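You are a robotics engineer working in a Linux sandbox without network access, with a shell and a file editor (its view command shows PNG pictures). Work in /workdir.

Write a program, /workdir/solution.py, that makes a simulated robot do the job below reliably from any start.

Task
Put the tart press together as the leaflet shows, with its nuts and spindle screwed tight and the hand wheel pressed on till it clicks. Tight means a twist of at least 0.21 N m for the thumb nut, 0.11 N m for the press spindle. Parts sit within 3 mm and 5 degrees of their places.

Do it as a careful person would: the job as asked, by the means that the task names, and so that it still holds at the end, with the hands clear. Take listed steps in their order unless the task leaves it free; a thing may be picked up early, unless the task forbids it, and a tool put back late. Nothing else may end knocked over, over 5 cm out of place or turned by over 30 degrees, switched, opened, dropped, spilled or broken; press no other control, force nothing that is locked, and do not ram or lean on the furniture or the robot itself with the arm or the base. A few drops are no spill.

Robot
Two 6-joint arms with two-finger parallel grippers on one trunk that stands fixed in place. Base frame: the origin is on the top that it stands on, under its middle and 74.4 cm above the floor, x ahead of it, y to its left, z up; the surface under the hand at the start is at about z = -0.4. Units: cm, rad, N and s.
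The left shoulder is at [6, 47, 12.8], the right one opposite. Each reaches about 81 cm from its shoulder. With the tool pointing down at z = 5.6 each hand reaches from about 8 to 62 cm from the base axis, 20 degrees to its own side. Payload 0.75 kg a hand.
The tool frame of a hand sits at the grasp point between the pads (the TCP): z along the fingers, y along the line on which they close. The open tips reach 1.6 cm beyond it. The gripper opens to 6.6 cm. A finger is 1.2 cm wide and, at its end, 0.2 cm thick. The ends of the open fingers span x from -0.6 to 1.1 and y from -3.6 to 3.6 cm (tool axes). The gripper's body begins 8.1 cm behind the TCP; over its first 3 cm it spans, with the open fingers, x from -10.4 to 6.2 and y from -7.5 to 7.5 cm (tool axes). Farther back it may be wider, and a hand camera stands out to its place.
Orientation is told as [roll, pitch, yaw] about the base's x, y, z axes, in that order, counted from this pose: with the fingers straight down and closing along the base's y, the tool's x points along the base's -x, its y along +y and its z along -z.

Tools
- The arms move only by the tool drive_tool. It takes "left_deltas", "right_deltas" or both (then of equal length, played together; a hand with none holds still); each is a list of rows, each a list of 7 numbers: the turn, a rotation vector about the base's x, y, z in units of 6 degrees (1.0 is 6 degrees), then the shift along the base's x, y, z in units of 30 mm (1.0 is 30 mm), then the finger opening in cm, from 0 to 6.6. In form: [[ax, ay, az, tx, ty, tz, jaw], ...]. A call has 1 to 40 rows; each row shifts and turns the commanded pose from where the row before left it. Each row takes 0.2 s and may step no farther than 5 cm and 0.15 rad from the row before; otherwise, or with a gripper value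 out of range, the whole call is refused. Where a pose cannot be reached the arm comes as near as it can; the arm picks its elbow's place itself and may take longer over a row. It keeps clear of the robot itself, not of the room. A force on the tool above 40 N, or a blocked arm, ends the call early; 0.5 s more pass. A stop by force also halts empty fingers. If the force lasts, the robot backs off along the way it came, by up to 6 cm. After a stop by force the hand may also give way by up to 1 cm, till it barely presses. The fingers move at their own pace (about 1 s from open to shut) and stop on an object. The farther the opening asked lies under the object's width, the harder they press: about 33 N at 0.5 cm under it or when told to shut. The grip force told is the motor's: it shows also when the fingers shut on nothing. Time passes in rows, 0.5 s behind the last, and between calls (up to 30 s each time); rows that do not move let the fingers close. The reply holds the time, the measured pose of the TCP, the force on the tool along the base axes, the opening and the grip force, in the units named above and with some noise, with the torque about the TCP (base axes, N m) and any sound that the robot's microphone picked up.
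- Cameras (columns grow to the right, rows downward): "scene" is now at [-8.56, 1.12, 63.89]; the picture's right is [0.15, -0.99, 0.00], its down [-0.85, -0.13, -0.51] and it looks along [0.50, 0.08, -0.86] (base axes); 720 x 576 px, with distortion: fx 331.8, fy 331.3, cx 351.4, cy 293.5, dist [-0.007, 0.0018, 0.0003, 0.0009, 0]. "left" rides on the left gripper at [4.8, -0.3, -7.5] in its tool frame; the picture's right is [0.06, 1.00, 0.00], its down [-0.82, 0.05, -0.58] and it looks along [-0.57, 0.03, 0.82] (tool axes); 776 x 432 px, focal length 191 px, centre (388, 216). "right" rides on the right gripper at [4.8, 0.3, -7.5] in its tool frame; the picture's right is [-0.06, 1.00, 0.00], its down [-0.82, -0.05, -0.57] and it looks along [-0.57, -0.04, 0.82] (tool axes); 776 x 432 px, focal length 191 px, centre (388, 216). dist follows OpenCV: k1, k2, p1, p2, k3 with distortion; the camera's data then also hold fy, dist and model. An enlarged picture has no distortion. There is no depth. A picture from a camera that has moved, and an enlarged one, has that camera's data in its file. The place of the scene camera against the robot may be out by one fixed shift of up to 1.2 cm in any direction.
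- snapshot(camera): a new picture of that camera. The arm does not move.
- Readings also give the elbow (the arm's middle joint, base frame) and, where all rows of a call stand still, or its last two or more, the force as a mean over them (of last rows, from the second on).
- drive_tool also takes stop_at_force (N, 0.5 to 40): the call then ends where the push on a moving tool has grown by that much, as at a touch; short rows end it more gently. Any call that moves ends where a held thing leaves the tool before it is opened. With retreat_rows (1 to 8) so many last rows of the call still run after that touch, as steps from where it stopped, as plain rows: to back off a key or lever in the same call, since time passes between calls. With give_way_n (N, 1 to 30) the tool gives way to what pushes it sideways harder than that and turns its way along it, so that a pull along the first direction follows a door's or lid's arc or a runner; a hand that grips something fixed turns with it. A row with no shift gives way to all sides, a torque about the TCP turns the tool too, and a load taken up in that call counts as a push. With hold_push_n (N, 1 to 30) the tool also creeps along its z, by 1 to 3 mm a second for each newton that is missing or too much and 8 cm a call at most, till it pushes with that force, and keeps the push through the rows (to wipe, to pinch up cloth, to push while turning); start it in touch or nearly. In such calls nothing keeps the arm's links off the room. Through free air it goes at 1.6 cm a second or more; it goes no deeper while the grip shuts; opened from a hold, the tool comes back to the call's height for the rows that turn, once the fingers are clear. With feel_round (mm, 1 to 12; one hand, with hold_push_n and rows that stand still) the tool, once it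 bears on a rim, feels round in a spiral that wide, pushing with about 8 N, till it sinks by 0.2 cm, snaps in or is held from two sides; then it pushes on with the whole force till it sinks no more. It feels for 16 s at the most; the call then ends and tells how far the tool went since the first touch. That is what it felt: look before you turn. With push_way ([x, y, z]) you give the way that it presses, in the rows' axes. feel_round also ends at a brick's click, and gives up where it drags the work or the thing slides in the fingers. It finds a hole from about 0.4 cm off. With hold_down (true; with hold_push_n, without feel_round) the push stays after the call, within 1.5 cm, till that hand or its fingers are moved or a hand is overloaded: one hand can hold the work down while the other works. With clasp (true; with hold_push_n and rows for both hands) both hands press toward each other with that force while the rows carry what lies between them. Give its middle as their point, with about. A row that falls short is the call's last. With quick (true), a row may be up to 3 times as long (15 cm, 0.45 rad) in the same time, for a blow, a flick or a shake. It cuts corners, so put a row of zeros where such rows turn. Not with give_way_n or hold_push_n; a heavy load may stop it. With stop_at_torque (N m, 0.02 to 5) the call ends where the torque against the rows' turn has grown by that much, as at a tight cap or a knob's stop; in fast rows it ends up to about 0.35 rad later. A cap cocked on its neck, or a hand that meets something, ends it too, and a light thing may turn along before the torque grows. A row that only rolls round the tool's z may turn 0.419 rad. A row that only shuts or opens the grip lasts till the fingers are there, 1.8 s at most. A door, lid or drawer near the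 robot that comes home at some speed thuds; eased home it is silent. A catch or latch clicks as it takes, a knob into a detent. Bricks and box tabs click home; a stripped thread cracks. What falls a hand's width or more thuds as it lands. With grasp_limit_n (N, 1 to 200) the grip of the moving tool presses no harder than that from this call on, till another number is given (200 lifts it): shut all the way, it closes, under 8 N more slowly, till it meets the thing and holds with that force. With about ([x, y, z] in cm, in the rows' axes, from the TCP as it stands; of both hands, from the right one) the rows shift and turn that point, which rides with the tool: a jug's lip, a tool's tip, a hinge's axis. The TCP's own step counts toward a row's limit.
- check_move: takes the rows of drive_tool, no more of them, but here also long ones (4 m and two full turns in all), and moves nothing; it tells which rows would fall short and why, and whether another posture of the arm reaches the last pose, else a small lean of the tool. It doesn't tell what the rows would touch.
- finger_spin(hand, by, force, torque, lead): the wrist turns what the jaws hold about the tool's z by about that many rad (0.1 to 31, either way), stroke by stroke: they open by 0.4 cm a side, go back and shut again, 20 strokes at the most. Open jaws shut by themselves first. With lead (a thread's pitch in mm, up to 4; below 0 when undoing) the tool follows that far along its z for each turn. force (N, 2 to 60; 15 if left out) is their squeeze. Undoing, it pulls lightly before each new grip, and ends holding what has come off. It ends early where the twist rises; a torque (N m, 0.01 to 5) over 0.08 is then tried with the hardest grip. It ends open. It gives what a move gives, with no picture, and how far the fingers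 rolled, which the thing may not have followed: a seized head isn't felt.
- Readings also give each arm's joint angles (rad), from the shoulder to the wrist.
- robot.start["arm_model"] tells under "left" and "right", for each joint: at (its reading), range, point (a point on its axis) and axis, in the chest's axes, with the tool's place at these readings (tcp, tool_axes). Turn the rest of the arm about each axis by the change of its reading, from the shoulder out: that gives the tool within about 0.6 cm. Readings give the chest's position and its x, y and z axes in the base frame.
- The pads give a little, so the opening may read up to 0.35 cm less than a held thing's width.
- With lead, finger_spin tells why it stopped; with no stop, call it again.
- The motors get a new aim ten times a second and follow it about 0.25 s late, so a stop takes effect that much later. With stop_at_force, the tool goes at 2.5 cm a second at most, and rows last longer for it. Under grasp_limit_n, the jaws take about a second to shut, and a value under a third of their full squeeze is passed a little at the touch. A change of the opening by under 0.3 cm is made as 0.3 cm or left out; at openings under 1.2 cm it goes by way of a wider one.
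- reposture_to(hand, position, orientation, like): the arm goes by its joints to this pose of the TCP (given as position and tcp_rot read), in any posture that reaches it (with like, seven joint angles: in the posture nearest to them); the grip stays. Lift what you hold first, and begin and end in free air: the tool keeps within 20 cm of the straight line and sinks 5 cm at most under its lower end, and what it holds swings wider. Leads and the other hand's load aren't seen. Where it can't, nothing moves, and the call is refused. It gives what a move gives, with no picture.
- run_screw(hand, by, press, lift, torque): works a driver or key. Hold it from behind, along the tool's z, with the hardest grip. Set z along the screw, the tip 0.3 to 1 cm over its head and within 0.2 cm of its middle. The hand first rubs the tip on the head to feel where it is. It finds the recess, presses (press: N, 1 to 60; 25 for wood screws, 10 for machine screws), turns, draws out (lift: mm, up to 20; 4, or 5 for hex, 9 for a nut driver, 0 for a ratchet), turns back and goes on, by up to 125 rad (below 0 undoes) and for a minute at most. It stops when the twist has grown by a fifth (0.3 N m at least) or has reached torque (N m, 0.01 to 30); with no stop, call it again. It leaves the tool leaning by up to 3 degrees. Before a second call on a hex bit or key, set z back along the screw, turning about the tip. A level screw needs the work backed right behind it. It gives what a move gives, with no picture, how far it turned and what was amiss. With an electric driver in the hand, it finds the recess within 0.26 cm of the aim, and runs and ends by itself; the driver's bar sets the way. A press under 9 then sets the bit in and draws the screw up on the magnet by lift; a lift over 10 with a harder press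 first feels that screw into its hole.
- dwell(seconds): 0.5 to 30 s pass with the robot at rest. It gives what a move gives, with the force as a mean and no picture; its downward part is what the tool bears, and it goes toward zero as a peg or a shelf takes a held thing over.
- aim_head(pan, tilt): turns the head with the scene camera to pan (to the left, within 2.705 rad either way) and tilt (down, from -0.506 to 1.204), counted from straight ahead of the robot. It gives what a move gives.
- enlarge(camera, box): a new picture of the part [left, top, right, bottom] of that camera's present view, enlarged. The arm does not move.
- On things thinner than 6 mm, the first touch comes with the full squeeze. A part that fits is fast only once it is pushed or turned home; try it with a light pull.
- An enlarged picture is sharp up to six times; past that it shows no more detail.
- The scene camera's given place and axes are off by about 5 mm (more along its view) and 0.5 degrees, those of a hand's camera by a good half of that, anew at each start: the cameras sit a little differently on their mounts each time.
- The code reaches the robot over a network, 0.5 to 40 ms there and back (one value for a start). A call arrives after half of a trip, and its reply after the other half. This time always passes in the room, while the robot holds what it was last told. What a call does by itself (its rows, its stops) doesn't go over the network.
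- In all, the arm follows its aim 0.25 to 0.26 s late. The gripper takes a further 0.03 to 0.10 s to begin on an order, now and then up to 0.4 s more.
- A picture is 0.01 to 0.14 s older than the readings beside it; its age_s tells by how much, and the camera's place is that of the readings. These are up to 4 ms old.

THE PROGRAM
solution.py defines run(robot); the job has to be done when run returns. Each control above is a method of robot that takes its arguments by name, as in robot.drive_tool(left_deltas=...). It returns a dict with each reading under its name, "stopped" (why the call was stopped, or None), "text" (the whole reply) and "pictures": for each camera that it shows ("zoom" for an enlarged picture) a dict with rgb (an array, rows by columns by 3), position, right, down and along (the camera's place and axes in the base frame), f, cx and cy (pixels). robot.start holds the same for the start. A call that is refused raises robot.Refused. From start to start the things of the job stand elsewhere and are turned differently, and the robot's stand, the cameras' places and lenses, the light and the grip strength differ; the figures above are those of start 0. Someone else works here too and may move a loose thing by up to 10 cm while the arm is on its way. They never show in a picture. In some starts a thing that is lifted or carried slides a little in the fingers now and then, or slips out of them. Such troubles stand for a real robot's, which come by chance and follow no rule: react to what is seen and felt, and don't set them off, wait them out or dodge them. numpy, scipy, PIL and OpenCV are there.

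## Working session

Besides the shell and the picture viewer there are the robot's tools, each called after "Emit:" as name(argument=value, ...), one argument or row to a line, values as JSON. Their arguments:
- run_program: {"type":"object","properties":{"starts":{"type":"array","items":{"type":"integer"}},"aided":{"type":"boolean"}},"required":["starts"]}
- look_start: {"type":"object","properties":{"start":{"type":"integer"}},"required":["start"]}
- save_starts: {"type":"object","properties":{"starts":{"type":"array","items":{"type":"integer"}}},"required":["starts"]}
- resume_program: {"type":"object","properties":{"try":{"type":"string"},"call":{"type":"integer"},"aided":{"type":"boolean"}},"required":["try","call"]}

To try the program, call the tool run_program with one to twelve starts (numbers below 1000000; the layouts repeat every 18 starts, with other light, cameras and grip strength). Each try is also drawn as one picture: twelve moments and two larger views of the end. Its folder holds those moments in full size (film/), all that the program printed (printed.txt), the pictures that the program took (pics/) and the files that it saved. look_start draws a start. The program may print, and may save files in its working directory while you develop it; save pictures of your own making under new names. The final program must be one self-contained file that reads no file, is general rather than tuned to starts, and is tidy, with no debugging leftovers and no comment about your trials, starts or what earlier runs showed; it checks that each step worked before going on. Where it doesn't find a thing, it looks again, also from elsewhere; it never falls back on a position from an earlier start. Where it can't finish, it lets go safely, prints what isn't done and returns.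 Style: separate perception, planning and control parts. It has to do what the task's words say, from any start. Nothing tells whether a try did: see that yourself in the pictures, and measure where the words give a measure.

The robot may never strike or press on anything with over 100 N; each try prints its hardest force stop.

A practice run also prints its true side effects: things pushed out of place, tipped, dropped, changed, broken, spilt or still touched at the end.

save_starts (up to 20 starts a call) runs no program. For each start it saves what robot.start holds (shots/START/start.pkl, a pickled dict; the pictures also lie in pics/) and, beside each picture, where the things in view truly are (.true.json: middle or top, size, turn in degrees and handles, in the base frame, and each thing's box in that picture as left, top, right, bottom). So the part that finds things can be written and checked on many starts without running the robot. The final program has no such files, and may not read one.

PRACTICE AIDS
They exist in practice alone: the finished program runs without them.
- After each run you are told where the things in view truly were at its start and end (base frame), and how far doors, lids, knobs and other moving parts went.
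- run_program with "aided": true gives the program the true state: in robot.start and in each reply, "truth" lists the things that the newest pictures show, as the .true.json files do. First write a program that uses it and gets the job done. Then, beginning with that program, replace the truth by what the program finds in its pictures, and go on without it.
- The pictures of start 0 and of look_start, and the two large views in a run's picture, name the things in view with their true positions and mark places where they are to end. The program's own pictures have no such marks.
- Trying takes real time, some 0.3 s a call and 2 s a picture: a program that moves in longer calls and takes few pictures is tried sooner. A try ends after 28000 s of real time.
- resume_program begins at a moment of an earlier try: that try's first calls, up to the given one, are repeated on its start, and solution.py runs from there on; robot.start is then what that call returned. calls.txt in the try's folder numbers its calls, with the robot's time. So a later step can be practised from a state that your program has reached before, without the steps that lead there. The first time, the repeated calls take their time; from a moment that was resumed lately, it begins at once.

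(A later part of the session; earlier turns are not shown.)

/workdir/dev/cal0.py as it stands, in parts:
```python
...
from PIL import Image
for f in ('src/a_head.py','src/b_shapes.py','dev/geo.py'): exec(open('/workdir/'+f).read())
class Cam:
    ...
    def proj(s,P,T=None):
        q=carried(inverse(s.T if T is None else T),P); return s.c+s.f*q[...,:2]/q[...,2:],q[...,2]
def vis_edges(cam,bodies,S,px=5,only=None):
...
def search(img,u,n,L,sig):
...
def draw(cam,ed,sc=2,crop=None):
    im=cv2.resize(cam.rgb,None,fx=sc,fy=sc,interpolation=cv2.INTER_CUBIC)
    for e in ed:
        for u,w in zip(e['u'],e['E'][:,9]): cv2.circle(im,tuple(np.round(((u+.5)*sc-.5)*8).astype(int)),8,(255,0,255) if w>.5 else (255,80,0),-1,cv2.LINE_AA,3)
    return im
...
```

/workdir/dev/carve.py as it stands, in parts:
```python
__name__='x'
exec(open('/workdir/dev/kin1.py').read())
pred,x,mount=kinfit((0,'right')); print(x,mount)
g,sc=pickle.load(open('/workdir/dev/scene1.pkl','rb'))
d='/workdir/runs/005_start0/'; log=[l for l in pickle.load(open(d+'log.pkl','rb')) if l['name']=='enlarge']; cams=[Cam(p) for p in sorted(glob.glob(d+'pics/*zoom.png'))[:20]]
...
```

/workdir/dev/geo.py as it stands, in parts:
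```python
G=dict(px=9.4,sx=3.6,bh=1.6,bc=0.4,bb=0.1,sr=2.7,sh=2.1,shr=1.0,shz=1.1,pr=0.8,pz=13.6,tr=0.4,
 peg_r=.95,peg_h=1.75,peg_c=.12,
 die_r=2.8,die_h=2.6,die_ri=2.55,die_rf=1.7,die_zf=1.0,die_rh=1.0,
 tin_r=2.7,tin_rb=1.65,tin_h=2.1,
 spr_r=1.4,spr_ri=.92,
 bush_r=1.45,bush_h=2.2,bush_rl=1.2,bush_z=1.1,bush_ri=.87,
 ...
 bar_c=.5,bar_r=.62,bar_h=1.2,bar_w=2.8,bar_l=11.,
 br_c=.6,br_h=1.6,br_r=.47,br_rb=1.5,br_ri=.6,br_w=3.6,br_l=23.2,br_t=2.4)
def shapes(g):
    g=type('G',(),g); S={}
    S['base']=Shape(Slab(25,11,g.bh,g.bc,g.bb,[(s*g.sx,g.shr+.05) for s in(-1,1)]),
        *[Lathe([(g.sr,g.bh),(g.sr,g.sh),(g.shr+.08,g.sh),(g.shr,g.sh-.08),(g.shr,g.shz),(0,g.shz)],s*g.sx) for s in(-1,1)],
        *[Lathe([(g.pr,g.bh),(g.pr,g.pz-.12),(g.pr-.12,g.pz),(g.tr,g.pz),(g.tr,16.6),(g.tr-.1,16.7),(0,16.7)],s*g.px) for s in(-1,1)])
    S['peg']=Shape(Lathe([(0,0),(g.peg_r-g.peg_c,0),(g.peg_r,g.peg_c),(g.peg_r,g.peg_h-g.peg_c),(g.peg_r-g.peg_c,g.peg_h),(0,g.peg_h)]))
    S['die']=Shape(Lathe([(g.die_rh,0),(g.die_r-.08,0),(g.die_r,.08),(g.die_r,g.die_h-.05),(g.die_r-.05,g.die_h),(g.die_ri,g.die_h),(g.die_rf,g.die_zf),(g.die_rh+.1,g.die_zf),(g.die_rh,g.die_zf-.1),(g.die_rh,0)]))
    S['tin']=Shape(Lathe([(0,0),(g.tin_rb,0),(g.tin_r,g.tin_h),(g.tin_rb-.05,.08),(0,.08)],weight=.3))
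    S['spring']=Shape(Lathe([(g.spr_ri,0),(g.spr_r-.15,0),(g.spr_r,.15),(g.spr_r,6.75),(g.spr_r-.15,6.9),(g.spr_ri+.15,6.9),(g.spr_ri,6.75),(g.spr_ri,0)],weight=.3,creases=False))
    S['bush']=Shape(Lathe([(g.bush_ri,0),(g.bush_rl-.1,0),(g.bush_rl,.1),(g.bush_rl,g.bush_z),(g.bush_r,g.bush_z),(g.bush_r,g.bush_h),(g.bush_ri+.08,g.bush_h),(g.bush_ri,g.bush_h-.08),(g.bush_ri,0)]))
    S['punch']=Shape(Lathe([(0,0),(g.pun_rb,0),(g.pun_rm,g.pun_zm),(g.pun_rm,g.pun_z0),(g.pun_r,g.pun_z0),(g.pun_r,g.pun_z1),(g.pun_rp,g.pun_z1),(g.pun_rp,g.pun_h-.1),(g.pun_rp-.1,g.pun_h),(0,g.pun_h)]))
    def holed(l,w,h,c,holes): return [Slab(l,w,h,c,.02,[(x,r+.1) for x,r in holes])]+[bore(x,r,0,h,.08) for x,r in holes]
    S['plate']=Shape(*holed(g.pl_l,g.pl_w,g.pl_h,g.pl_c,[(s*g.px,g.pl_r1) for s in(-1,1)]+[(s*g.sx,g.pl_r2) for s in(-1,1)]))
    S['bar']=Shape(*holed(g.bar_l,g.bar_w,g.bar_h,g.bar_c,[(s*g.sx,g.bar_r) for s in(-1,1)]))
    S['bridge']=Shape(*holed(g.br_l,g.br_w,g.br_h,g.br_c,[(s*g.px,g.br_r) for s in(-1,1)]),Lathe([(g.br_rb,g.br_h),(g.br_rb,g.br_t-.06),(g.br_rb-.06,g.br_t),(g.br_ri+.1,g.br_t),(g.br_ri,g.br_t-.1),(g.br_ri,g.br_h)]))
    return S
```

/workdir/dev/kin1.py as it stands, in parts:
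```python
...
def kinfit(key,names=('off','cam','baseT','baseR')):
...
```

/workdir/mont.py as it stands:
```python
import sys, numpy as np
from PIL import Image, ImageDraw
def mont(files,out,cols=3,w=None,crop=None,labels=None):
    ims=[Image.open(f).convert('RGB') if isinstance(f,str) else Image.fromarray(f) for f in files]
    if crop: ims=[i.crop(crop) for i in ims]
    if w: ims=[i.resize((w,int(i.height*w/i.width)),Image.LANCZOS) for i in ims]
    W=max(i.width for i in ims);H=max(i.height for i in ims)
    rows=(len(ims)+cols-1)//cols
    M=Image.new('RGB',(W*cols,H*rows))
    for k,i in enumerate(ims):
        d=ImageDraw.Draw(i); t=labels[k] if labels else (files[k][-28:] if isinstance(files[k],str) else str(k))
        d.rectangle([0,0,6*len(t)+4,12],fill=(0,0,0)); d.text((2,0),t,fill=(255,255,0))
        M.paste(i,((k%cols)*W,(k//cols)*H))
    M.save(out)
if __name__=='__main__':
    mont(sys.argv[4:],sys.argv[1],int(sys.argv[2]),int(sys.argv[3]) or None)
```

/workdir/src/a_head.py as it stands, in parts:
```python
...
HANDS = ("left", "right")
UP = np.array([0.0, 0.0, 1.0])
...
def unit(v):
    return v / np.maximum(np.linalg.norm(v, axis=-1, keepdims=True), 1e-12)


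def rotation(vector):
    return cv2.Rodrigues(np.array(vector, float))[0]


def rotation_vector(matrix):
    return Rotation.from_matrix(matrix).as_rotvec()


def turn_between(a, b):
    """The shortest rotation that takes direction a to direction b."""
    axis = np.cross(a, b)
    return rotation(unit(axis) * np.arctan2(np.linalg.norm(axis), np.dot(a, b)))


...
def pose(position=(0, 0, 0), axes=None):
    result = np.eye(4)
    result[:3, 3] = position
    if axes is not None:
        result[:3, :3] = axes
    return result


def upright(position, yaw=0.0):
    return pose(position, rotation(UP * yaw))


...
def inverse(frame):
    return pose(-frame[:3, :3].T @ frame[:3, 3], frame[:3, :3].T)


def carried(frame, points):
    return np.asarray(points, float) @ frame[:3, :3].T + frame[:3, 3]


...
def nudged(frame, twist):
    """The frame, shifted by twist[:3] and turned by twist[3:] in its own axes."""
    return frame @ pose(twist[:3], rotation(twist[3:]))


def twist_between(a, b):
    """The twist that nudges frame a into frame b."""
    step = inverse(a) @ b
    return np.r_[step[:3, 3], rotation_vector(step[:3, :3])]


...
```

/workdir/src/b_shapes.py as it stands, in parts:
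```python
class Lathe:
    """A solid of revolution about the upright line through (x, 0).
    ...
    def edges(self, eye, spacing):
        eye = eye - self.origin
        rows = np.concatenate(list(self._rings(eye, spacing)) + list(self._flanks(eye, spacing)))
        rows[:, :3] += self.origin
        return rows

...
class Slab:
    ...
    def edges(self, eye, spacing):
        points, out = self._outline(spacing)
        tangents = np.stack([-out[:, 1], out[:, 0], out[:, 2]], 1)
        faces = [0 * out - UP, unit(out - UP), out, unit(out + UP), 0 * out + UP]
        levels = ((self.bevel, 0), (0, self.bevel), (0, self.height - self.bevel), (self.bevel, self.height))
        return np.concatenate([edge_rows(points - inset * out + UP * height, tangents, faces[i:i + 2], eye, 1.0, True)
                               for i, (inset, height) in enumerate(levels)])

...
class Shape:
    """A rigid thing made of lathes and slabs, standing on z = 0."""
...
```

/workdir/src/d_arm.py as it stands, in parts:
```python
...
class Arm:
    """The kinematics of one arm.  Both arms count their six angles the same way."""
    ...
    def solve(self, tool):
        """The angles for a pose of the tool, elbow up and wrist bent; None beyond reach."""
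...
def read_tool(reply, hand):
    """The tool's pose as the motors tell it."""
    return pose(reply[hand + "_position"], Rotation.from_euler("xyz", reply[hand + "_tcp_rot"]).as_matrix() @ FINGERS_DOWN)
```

```bash
cd /workdir && cat > dev/fr3.py <<'EOF'
import pickle
for f in ('src/a_head.py','src/d_arm.py'): exec(open('/workdir/'+f).read())
im=np.full((880,1500,3),255,np.uint8)
am,ch,out=pickle.load(open(f'/workdir/runs/007_start1/log.pkl','rb'))
for row,h in enumerate(HANDS):
    arm=Arm({'arm_model':am,'chest position':ch},h); O=[o for o in out if o['h']==h]
    Q=np.array([arm.solve(read_tool(o['r'],h)) for o in O]); A=np.array([o['aim'] for o in O]); QR=np.array([np.array(o['r'][h+'_joint angles'])[[0,1,3,4,5,6]]*([-1,1,1,-1,1,-1] if h=='left' else 1) for o in O])
    for j,d in enumerate((.001,.004,.002,.0015,.0015,.002)):
        s=slice(1+28*j,30+28*j); x0=j*250+5; y0=row*440+180; sc=140/14/d
        for Y,c,ref in ((A,(0,0,255),A),(Q,(255,0,0),Q),(QR,(0,160,0),Q)):
            p=np.stack([x0+8*np.arange(29),y0-(Y[s,j]-ref[s.start,j])*sc],1).astype(np.int32); cv2.polylines(im,[p],False,c,1,cv2.LINE_AA)
        i=np.arange(170,220); dx=(A[i]-A[i-1])[:,j]; lag=(A-Q)[i,j]; lag-=np.median(lag); k=[12000,3000,5000,12000,12000,12000][j]
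        for a,b,ii in zip(dx,lag,i): cv2.circle(im,(int(x0+120+110*a/np.abs(dx).max()),int(y0+150-b*k)),2,{1:(255,0,0),3:(0,160,0),8:(0,0,255)}[O[ii]['n']],-1)
        cv2.line(im,(x0,int(y0+150-.005*k)),(x0,y0+150),(0,0,0),2)
    print(h,'other joints wander',[np.std(np.diff(np.delete(Q[:,j],np.arange(1+28*j,30+28*j))[3:130])).round(4) for j in range(6)],[np.std(np.diff(np.delete(QR[:,j],np.arange(1+28*j,30+28*j))[3:130])).round(4) for j in range(6)])
    print(np.array([o['r'][h+'_position'] for o in O[142:152]]).T)
cv2.imwrite('/workdir/pics/m.png',im[...,::-1])
EOF
python3 dev/fr3.py | sed 's/np.float64//g'
```

```text
left other joints wander [(0.0005), (0.0006), (0.0007), (0.0011), (0.0012), (0.0009)] [(0.0004), (0.0004), (0.0005), (0.0009), (0.0009), (0.0008)]
[[39.74 39.76 39.77 39.77 39.77 39.77 39.77 39.81 39.82 39.82]
 [30.07 30.08 30.08 30.09 30.09 30.09 30.09 30.04 30.05 30.06]
 [17.68 17.7  17.7  17.7  17.7  17.7  17.7  17.67 17.67 17.67]]
right other joints wander [(0.0004), (0.0022), (0.0006), (0.001), (0.0014), (0.0009)] [(0.0004), (0.002), (0.0006), (0.0011), (0.0013), (0.001)]
[[ 29.77  29.77  29.77  29.77  29.77  29.77  29.8   29.8   29.8   29.8 ]
 [-18.31 -18.31 -18.31 -18.31 -18.31 -18.31 -18.27 -18.27 -18.27 -18.27]
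 [ 13.43  13.43  13.43  13.43  13.43  13.43  13.48  13.48  13.48  13.48]]
```

View /workdir/pics/m.png

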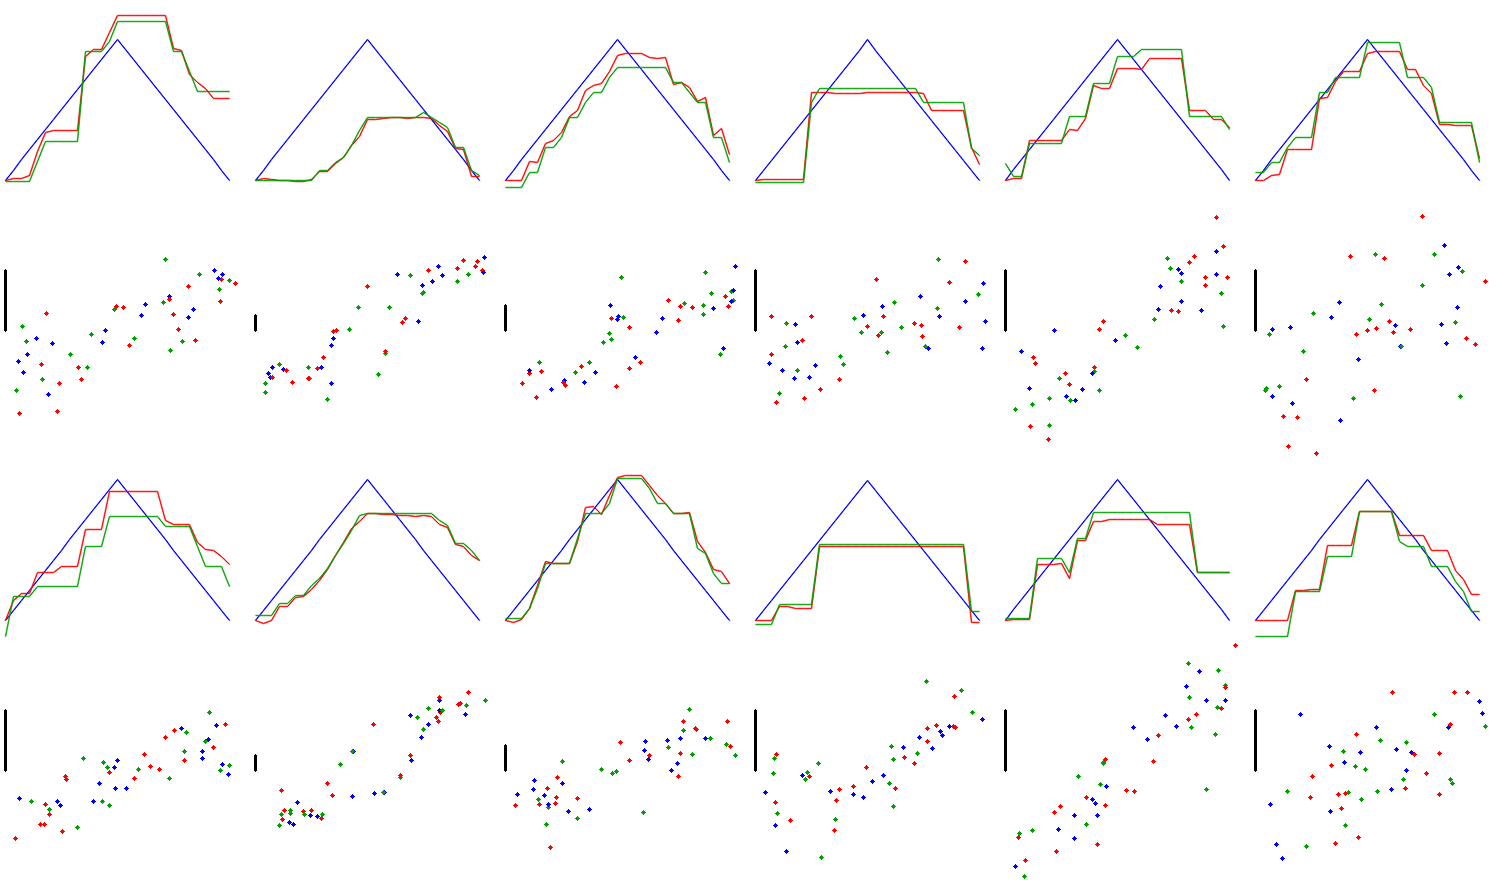

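```bash
cd /workdir
cat > dev/fing.py <<'EOF'
exec(open('/workdir/dev/cal0.py').read()); exec(open('/workdir/src/d_arm.py').read())
np.set_printoptions(suppress=True,linewidth=200,precision=2)
tiles=[]
for h in HANDS:
    M=[];I=[]
    for st in range(18):
        s=pickle.load(open(f'/workdir/shots/{st}/start.pkl','rb')); c=Cam(f'/workdir/shots/{st}/pics/000_{h}.png'); m=inverse(read_tool(s,h))@c.T0; M.append(np.r_[m[:3,3],np.degrees(rotation_vector(m[:3,:3])),c.f,c.c,s[h+'_grip_width']]); I.append(c.rgb[160:230,300:480])
    print(h,np.mean(M,0),np.std(M,0)); tiles+=[cv2.resize(np.mean(I,0).astype(np.uint8),None,fx=4,fy=4,interpolation=cv2.INTER_CUBIC)]
from mont import mont
mont(tiles,'/workdir/pics/m.png',2)
EOF
python3 dev/fing.py
```

```text
left [  4.69  -0.14  -7.49 -28.07 -26.43  83.63 191.2  388.   216.     6.6 ] [0.02 0.01 0.02 0.07 0.07 0.06 0.   0.   0.   0.01]
right [  4.72   0.25  -7.63 -26.86 -28.52  90.23 191.2  388.   216.     6.6 ] [0.01 0.02 0.02 0.08 0.07 0.05 0.   0.   0.   0.01]
```

View /workdir/pics/m.png

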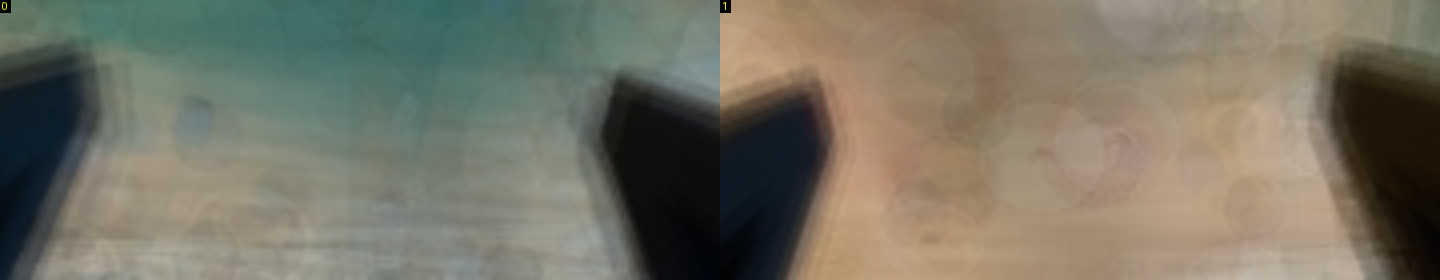

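```bash
cd /workdir && cat > dev/fing2.py <<'EOF'
exec(open('/workdir/dev/cal0.py').read()); exec(open('/workdir/src/d_arm.py').read())
np.set_printoptions(suppress=True,linewidth=200,precision=3)
V=[]; mounts={}
for hi,h in enumerate(HANDS):
    M=[]
    for st in range(18):
        s=pickle.load(open(f'/workdir/shots/{st}/start.pkl','rb')); c=Cam(f'/workdir/shots/{st}/pics/000_{h}.png'); M.append(inverse(read_tool(s,h))@c.T0); V.append((c,h,hi*18+st,s[h+'_grip_width']))
    mounts[h]=nudged(M[0],np.mean([twist_between(M[0],m) for m in M],0))
d='/workdir/runs/005_start0/'; log=[l for l in pickle.load(open(d+'log.pkl','rb')) if l['cams']]; P=sorted(glob.glob(d+'pics/*.png'))[3:]
for l,p in zip(log,P):
    h=l['args']['camera']; n=int(p.split('/')[-1][:3])
    if h!='scene' and not 78<n<86 and l['state'][h+'_grip_width']>.5: V.append((Cam(p),h,18*(h=='right'),l['state'][h+'_grip_width']))
F=np.array([[2.2,2.6,-4],[.75,.2,1.6],[.75,0,1.6],[-.4,0,1.6],[-2,.25,-4]]); X=np.zeros((36,6)); X[:18,:3]=[.1,-.15,0]; X[18:,:3]=[.1,.05,.1]
T=[(0,np.linspace(.35,.97,22)),(1,np.array([.5])),(2,np.linspace(.15,.85,7)),(3,np.linspace(.03,.8,22))]
def pts(F,w): 
    P=np.concatenate([F[i]+(F[i+1]-F[i])*t[:,None] for i,t in T])+[0,w/2,0]; D=np.concatenate([np.tile(unit(F[i+1]-F[i]),(len(t),1)) for i,t in T])
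    return np.r_[P,P*[1,-1,1]],np.r_[D,D*[1,-1,1]]
def mnt(h,x): return pose(mounts[h][:3,3]+x[:3],rotation(x[3:])@mounts[h][:3,:3])
F0=F.copy()
for it in range(12):
    N=15+216; H=np.zeros((N,N)); b=np.zeros(N); R=[]
    for c,h,k,w in V:
        z=c.f/191; P,D=pts(F,w); M=mnt(h,X[k]); u=c.proj(P,M)[0]; t=unit(c.proj(P+.01*D,M)[0]-u); n=np.stack([-t[:,1],t[:,0]],1)
        L=int([8,6,4,3,2][min(it//2,4)]*z**.8)+1; r,ww=search(cv2.GaussianBlur(c.rgb.astype(np.float32),(0,0),.7),u,n,L,L*2); ww=ww/(1+(r/(L/3))**2)**2*(u[:,0]>3)*(u[:,0]<772)*(u[:,1]>3)*(u[:,1]<428)/z; R.append(r[ww>0]/z)
        J=np.zeros((len(r),N)); dn=lambda v:((v-u)*n).sum(1)/1e-6
        for j in range(15): J[:,j]=dn(c.proj(pts(F+1e-6*np.eye(15)[j].reshape(5,3),w)[0],M)[0])
        for j in range(6): J[:,15+6*k+j]=dn(c.proj(P,mnt(h,X[k]+1e-6*np.eye(6)[j]))[0])
        H+=J.T@(J*ww[:,None]); b+=J.T@(ww*r)
    W=np.r_[np.ones(15)*4,np.tile(1/np.array([.15]*3+[.004]*3)**2,36)]; W[[2,14]]=1e6; H+=np.diag(W); b-=W*np.r_[(F-F0).ravel(),X.ravel()]
    x=np.linalg.solve(H,b); F+=x[:15].reshape(5,3); X+=x[15:].reshape(36,6)
print(np.median(np.abs(np.concatenate(R))));print(F)
for s in (slice(0,18),slice(18,36)): print(X[s,:3].mean(0),X[s,:3].std(0),np.degrees(X[s,3:].mean(0)),np.degrees(X[s,3:].std(0)))
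print('start0 cam axes',mounts['left'][:3,:3].T@X[0,:3],mounts['right'][:3,:3].T@X[18,:3])
pickle.dump((F,X,mounts),open('/workdir/dev/fing.pkl','wb'))
secs=[(1.6,F[3,0],F[2,0],0,.2),(-3.4,-1.85,2.1,.2,2.35),(-4.6,-2.6,2.75,.25,2.8),(-6.0,-2.7,2.8,.3,2.95),(-7.3,-2.0,2.2,.35,2.95)]
tiles=[]
for c,h,k,w in [V[3]]+[v for v in V[36:] if v[0].f<200 and 1.5<v[3]<4][:1]:
    im=np.clip(c.rgb*1.7,0,255).astype(np.uint8)
    for s in (1,-1):
        for a,b in zip(secs,secs[1:]):
            P=np.array([[x,s*(w/2+y),q[0]] for q in(a,b) for x in q[1:3] for y in q[3:]]); cv2.polylines(im,[cv2.convexHull(c.proj(P,mnt(h,X[k]))[0].astype(np.int32))],True,(255,255,0))
    tiles.append(im)
from mont import mont
mont(tiles,'/workdir/pics/m.png',2)
EOF
python3 dev/fing2.py
```

```text
0.13208345108700598
[[ 1.909  2.602 -4.   ]
 [ 0.762  0.169  1.684]
 [ 0.801 -0.019  1.603]
 [-0.226 -0.008  1.638]
 [-2.216  0.544 -4.   ]]
[-0.012 -0.136 -0.1  ] [0.17  0.147 0.281] [ 0.006  0.002 -0.145] [0.13  0.065 0.34 ]
[0.014 0.053 0.099] [0.16  0.108 0.231] [-0.078 -0.003  0.191] [0.111 0.07  0.192]
start0 cam axes [-0.244  0.27  -0.345] [ 0.154 -0.167 -0.112]
```

View /workdir/pics/m.png

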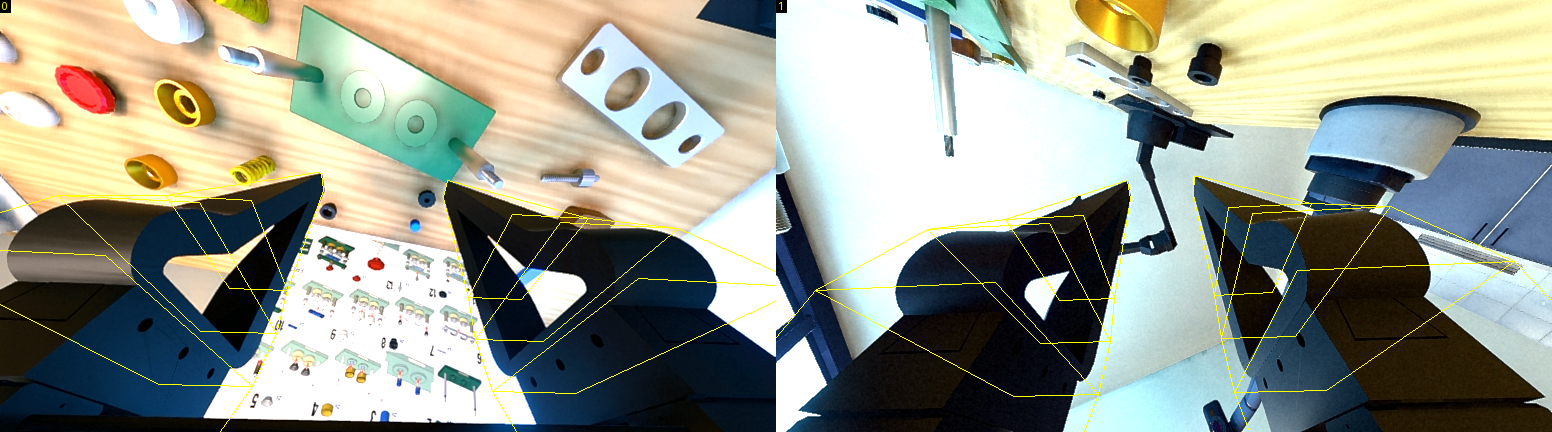

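```bash
cd /workdir
python3 - <<'EOF'
s=open('dev/geo.py').read()
s=s.replace("br_t=2.4)","br_t=2.4,\n nut_r=1.5,nut_h=1.4,nut_ri=.4,nut_c=.1,wh_r=2.65,wh_z0=1.3,wh_z1=2.3,wh_h=2.6,wh_rt=2.4,wh_ri=1.8,wh_rh=1.3,wh_zf=2.2,\n sp_r=.58,sp_l=4.8,sp_rh=1.5,sp_z=6.4,sp_rp=.5,sp_h=7.6,bl_w=6.4,bl_h=4.,bl_c=.6,bl_r=.7,pc=.1,tc=.1,pt=16.7,shc=.08,die_c=.1,bush_c=.08)")
s=s.replace("(g.pr,g.pz-.12),(g.pr-.12,g.pz),(g.tr,g.pz),(g.tr,16.6),(g.tr-.1,16.7),(0,16.7)","(g.pr,g.pz-g.pc),(g.pr-g.pc,g.pz),(g.tr,g.pz),(g.tr,g.pt-g.tc),(g.tr-g.tc,g.pt),(0,g.pt)").replace("(g.shr+.08,g.sh),(g.shr,g.sh-.08)","(g.shr+g.shc,g.sh),(g.shr,g.sh-g.shc)").replace("(g.die_rh+.1,g.die_zf),(g.die_rh,g.die_zf-.1)","(g.die_rh+g.die_c,g.die_zf),(g.die_rh,g.die_zf-g.die_c)").replace("(g.bush_ri+.08,g.bush_h),(g.bush_ri,g.bush_h-.08)","(g.bush_ri+g.bush_c,g.bush_h),(g.bush_ri,g.bush_h-g.bush_c)")
s=s.replace("    return S","""    S['nut']=Shape(Lathe([(g.nut_ri,0),(g.nut_r-g.nut_c,0),(g.nut_r,g.nut_c),(g.nut_r,g.nut_h-g.nut_c),(g.nut_r-g.nut_c,g.nut_h),(g.nut_ri,g.nut_h),(g.nut_ri,0)]))
    S['wheel']=Shape(Lathe([(0,0),(g.wh_rh,0),(g.wh_rh,g.wh_z0),(g.wh_r,g.wh_z0),(g.wh_r,g.wh_z1),(g.wh_rt,g.wh_h),(g.wh_ri,g.wh_h),(g.wh_ri-.2,g.wh_zf),(0,g.wh_zf)]))
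    S['spindle']=Shape(Lathe([(0,0),(g.sp_r-.1,0),(g.sp_r,.1),(g.sp_r,g.sp_l),(g.sp_rh,g.sp_l),(g.sp_rh,g.sp_z),(g.sp_rp,g.sp_z),(g.sp_rp,g.sp_h-.1),(g.sp_rp-.1,g.sp_h),(0,g.sp_h)]))
    S['block']=Shape(*holed(g.bl_w,g.bl_w,g.bl_h,g.bl_c,[(0,g.bl_r)]))
    return S""")
open('dev/geo.py','w').write(s)
EOF
cat > dev/cal4.py <<'EOF'
__name__='x'
exec(open('/workdir/dev/kin1.py').read())
g0,sc=pickle.load(open('/workdir/dev/scene1.pkl','rb')); g={k:g0.get(k,v+1e-3) for k,v in G.items()}; g.update(bb=.12,bc=.2,tr=.38,bush_rl=1.16,bush_z=1.101,px=9.5,bh=2.01); g.update(eval(sys.argv[1]) if len(sys.argv)>1 else {}); keys=list(g); nk=len(keys)
def back(c,u,z):
    r=c.T[:3,:3]@np.r_[(np.array(u)-c.c)/c.f,1]; return c.T[:3,3]+r*(z-c.T[2,3])/r[2]
Bs=[list(s[1]) for s in sc]; zt=Bs[0][0][1][2,3]; V=[]
for st in range(3):
    for k,p in enumerate(sorted(glob.glob(f'/workdir/runs/004_start{st}/pics/*zoom.png'))): c=Cam(p); c.T0=nudged(c.T0,sc[st][0]); V.append(dict(c=c,st=st,only=[k],g=('s',st)))
for n in (5,6,7,11): c=Cam(f'/workdir/runs/003_start0/pics/{n:03d}_zoom.png'); c.T=c.T0=nudged(c.T0,sc[0][0]); V.append(dict(c=c,st=0,only=[0,16,17,18,19],g=('s',0)))
c=V[-4]['c']; a,b=back(c,(162,311),zt+.55),back(c,(163,174),zt+2); co=[back(c,u,zt+4) for u in((258,252),(392,277))]
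Bs[0]+=[('nut',upright(back(c,(447,104),zt+1.4)-UP*1.4)),('block',upright(back(c,(354,214),zt+4)-UP*4,np.arctan2(*(co[1]-co[0])[1::-1]))),('spindle',pose(a,turn_between(UP,unit(b-a)))),('wheel',upright(back(V[-2]['c'],(505,232),zt+2.6)-UP*2.6))]
d='/workdir/runs/005_start0/'; log=[l for l in pickle.load(open(d+'log.pkl','rb')) if l['cams']]; P=sorted(glob.glob(d+'pics/*.png'))[3:]; pr={h:kinfit((0,h))[0] for h in HANDS}; F,X,mounts=pickle.load(open('/workdir/dev/fing.pkl','rb'))
secs=[(1.6,-.23,.8,0,.2),(-3.4,-2.0,1.9,.4,2.4),(-4.6,-2.6,2.6,.5,2.7),(-7.3,-2.7,2.6,.5,2.95)]
for l,p in zip(log,P):
    h=l['args']['camera']; n=int(p.split('/')[-1][:3])
    if h=='scene' or 62<n<86: continue
    c=Cam(p); c.T0=pr[h](l['state'])[1]; x=X[18*(h=='right')]; M=pose(mounts[h][:3,3]+x[:3],rotation(x[3:])@mounts[h][:3,:3]); m=np.zeros(c.rgb.shape[:2],np.uint8)
    for s in (1,-1):
        for a,b in zip(secs,secs[1:]): cv2.fillConvexPoly(m,cv2.convexHull(c.proj(np.array([[x,s*(3.3+y),q[0]] for q in(a,b) for x in q[1:3] for y in q[3:]]),M)[0].astype(np.int32)),1)
    k=int(c.f/191*4)*2+1; V.append(dict(c=c,st=0,only=None,g=(h,l['state']['time_s']),mask=cv2.dilate(m,np.ones((k,k),np.uint8))>0,n=n))
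groups=list(dict.fromkeys(v['g'] for v in V)); gx=np.zeros((len(groups),6)); B0=[list(b) for b in Bs]; ob=nk+6*len(groups); N=ob+3*20*6
for it,(L,sig,cs) in enumerate([(16,9,6),(12,6,4),(10,5,3),(8,4,3),(8,4,2),(6,3,2),(6,3,1.5),(5,2.5,1.2),(4,2,1),(4,2,1)]):
    S=shapes(g); SP=[shapes({**g,k:g[k]+1e-6}) for k in keys]
    dep={n:[j for j in range(nk) if any((lambda a,b:a.shape!=b.shape or np.abs(a-b).max()>0)(SP[j][n].edges(e,.5),S[n].edges(e,.5)) for e in [np.array([30,20,30.])])] for n in S} if it==0 else dep
    H=np.zeros((N,N)); b=np.zeros(N); allr=[]
    for v in V:
        c=v['c']; gi=groups.index(v['g']); c.T=nudged(c.T0,gx[gi]); B=Bs[v['st']]; img=cv2.GaussianBlur(c.rgb.astype(np.float32),(0,0),.6); lo=c.f<200 or v['g'][0]=='s' and len(v['only'])==1
        for e in vis_edges(c,B,S,px=4,only=v['only']):
            k=e['k']; kind,T=B[k]; r,w=search(img,e['u'],e['n'],min(L,5) if lo else L,min(sig,2) if lo else sig); w=w*e['E'][:,9]/(1+(r/(cs*(2.5 if kind in('nut','wheel','spindle','tin','spring') else 1)))**2)**2; J=np.zeros((len(r),N)); allr.append(r)
            if 'mask' in v: w=w*~v['mask'][e['u'][:,1].astype(int),e['u'][:,0].astype(int)]
            dn=lambda u:((u-e['u'])*e['n']).sum(1)/1e-6
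            for j in dep[kind]:
                E=SP[j][kind].edges(e['eye'],e['sp'])
                if len(E)==len(e['ok']): J[:,j]=dn(c.proj(carried(T,E[e['ok'],:3]))[0]).clip(-300,300)
            Pw=carried(T,e['E'][:,:3])
            for j in range(6): J[:,nk+6*gi+j]=dn(c.proj(Pw,nudged(c.T0,gx[gi]+1e-6*np.eye(6)[j]))[0]); J[:,ob+120*v['st']+6*k+j]=dn(c.proj(carried(nudged(T,1e-6*np.eye(6)[j]),e['E'][:,:3]))[0])
            w=w*.3; nz=np.flatnonzero(np.abs(J).sum(0)); Jn=J[:,nz]; H[np.ix_(nz,nz)]+=Jn.T@(Jn*w[:,None]); b[nz]+=Jn.T@(w*r)
    for st in range(3):
        for k in range(20):
            i=ob+120*st+6*k+np.arange(6)
            if k>=len(Bs[st]): H[i,i]+=1; continue
            W=1/np.array([.03,.03,1e-4,1e-5,1e-5,.005] if k<16 else [1,1,1,.2,.2,.01] if k==18 else [1,1,1e-4,1e-5,1e-5,.2])**2; H[i,i]+=W; b[i]+=W*twist_between(Bs[st][k][1],B0[st][k][1])
    for gi,gr in enumerate(groups): i=nk+6*gi+np.arange(6); W=1/np.array([.15]*3+[.003]*3)**2; H[i,i]+=W; b[i]-=W*gx[gi]
    H[np.arange(nk),np.arange(nk)]+=1/.1**2
    x=np.linalg.solve(H,b); sd=np.sqrt(np.diag(np.linalg.inv(H)))
    for j,k in enumerate(keys): g[k]=max(g[k]+x[j],.011)
    gx+=x[nk:ob].reshape(-1,6)
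    for st in range(3): Bs[st]=[(n,nudged(T,x[ob+120*st+6*k:][:6])) for k,(n,T) in enumerate(Bs[st])]
print(' '.join(f'{k}={g[k]:.2f}' +('?' if sd[j]>.03 else '') for j,k in enumerate(keys))); print(Bs[0][18][1],zt)
pickle.dump((g,Bs),open('/workdir/dev/scene2.pkl','wb'))
from mont import mont
S=shapes(g);tiles=[]
for n,k in ((89,19),(110,18),(114,17),(114,18),(130,0),(59,11)):
    c=[v for v in V if v.get('n')==n][0]['c']; e=vis_edges(c,Bs[0],S,only=[k],px=8 if n!=59 else 2); z=7 if n==59 else 1.3; im=draw(c,e,z); u=(z*(e[0]['u'].min(0)+e[0]['u'].max(0))/2).astype(int) if n!=130 else (520,260); tiles.append(cv2.getRectSubPix(im,(440,400),tuple(map(float,u))))
mont(tiles,'/workdir/pics/m.png',3)
EOF
time python3 dev/cal4.py
```

```text
px=9.72 sx=3.71 bh=2.12 bc=0.36? bb=0.14 sr=2.76 sh=2.80 shr=1.09 shz=1.71? pr=0.79 pz=13.91 tr=0.39 peg_r=0.94 peg_h=1.75 peg_c=0.14 die_r=2.80 die_h=2.63 die_ri=2.44 die_rf=1.70 die_zf=1.24 die_rh=1.00 tin_r=2.64 tin_rb=1.60 tin_h=2.05 spr_r=1.40 spr_ri=0.96 bush_r=1.44 bush_h=2.22 bush_rl=1.02 bush_z=1.16 bush_ri=0.84 pun_r=2.60 pun_z1=4.53 pun_z0=3.53 pun_rp=0.59 pun_h=5.48 pun_rm=2.15 pun_zm=1.70? pun_rb=1.39 pl_c=0.66? pl_r1=1.22 pl_r2=2.22 pl_h=1.21 pl_w=5.65 pl_l=23.25 bar_c=0.65 bar_r=0.67 bar_h=1.21 bar_w=2.83 bar_l=11.03 br_c=0.66 br_h=1.60 br_r=0.45 br_rb=1.51 br_ri=0.64 br_w=3.62 br_l=23.24 br_t=2.41 nut_r=1.46 nut_h=1.53 nut_ri=0.46 nut_c=0.01 wh_r=2.76 wh_z0=1.48 wh_z1=2.40 wh_h=2.71 wh_rt=2.46 wh_ri=1.95 wh_rh=1.37 wh_zf=2.34 sp_r=0.55 sp_l=4.49 sp_rh=1.40 sp_z=5.90 sp_rp=0.49 sp_h=7.08 bl_w=6.50 bl_h=3.74 bl_c=0.47? bl_r=0.53 pc=0.15 tc=0.10 pt=16.70 shc=0.01 die_c=0.14 bush_c=0.10
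[[ 0.28 -0.25  0.93 42.35]
 [-0.24  0.92  0.32 56.32]
 [-0.93 -0.31  0.2   0.02]
 [ 0.    0.    0.    1.  ]] -0.42250000000000004
real	1m3.418s
user	1m8.653s
sys	0m0.378s
```

View /workdir/pics/m.png

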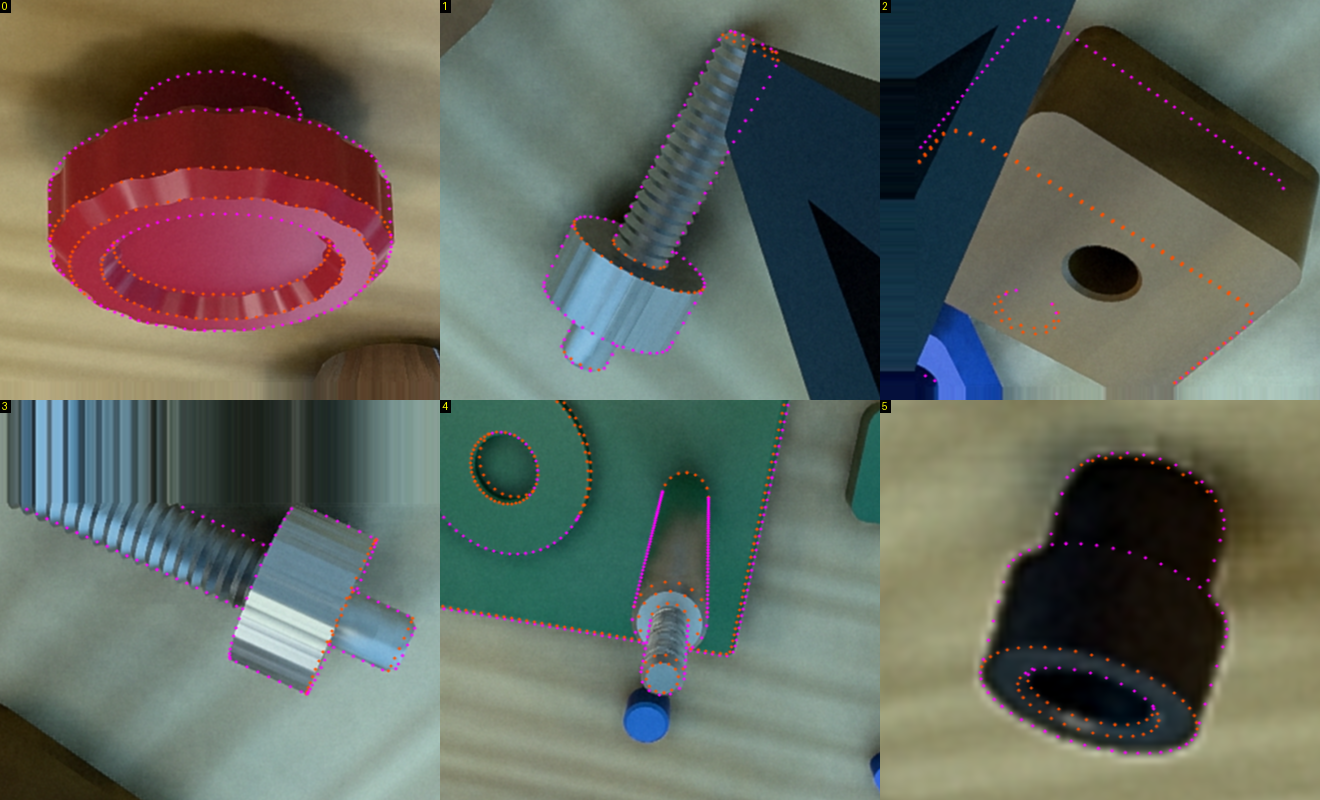

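```bash
cd /workdir && sed -i 's/back(c,(354,214),zt+4)-UP\*4/back(c,(354,214),zt+3)-UP*3/; s/for n,k in ((89,19),(110,18),(114,17),(114,18),(130,0),(59,11))/for n,k in ((114,17),(130,0),(114,16))/' dev/cal4.py && python3 dev/cal4.py "dict(px=9.801,pz=14.201,bh=2.201,sh=2.801,bl_h=3.001,bl_w=6.501,bl_r=.66,bush_rl=1.05,bush_z=1.2,nut_h=1.5,sp_l=4.5,sp_z=5.9,sp_h=7.1,sp_rh=1.4,wh_r=2.75,wh_z0=1.5,shz=1.9,shr=1.0)"
```

```text
px=9.72 sx=3.71 bh=2.12 bc=0.36? bb=0.14 sr=2.76 sh=2.80 shr=1.09 shz=1.84? pr=0.79 pz=14.01 tr=0.39 peg_r=0.94 peg_h=1.75 peg_c=0.14 die_r=2.80 die_h=2.63 die_ri=2.44 die_rf=1.70 die_zf=1.24 die_rh=1.00 tin_r=2.64 tin_rb=1.60 tin_h=2.05 spr_r=1.40 spr_ri=0.96 bush_r=1.44 bush_h=2.22 bush_rl=1.02 bush_z=1.16 bush_ri=0.84 pun_r=2.60 pun_z1=4.53 pun_z0=3.53 pun_rp=0.59 pun_h=5.48 pun_rm=2.15 pun_zm=1.70? pun_rb=1.39 pl_c=0.66? pl_r1=1.22 pl_r2=2.22 pl_h=1.21 pl_w=5.65 pl_l=23.25 bar_c=0.65 bar_r=0.67 bar_h=1.21 bar_w=2.83 bar_l=11.03 br_c=0.66 br_h=1.60 br_r=0.45 br_rb=1.51 br_ri=0.64 br_w=3.62 br_l=23.23 br_t=2.41 nut_r=1.46 nut_h=1.57 nut_ri=0.45 nut_c=0.03 wh_r=2.76 wh_z0=1.48 wh_z1=2.40 wh_h=2.71 wh_rt=2.46 wh_ri=1.95 wh_rh=1.37 wh_zf=2.33 sp_r=0.56 sp_l=4.38 sp_rh=1.39 sp_z=5.79 sp_rp=0.49 sp_h=6.99 bl_w=6.04 bl_h=2.90 bl_c=0.64 bl_r=0.70 pc=0.11 tc=0.10 pt=16.70 shc=0.01 die_c=0.14 bush_c=0.10
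[[ 0.27 -0.25  0.93 42.4 ]
 [-0.24  0.92  0.32 56.31]
 [-0.93 -0.31  0.18  0.12]
 [ 0.    0.    0.    1.  ]] -0.42250000000000004
```

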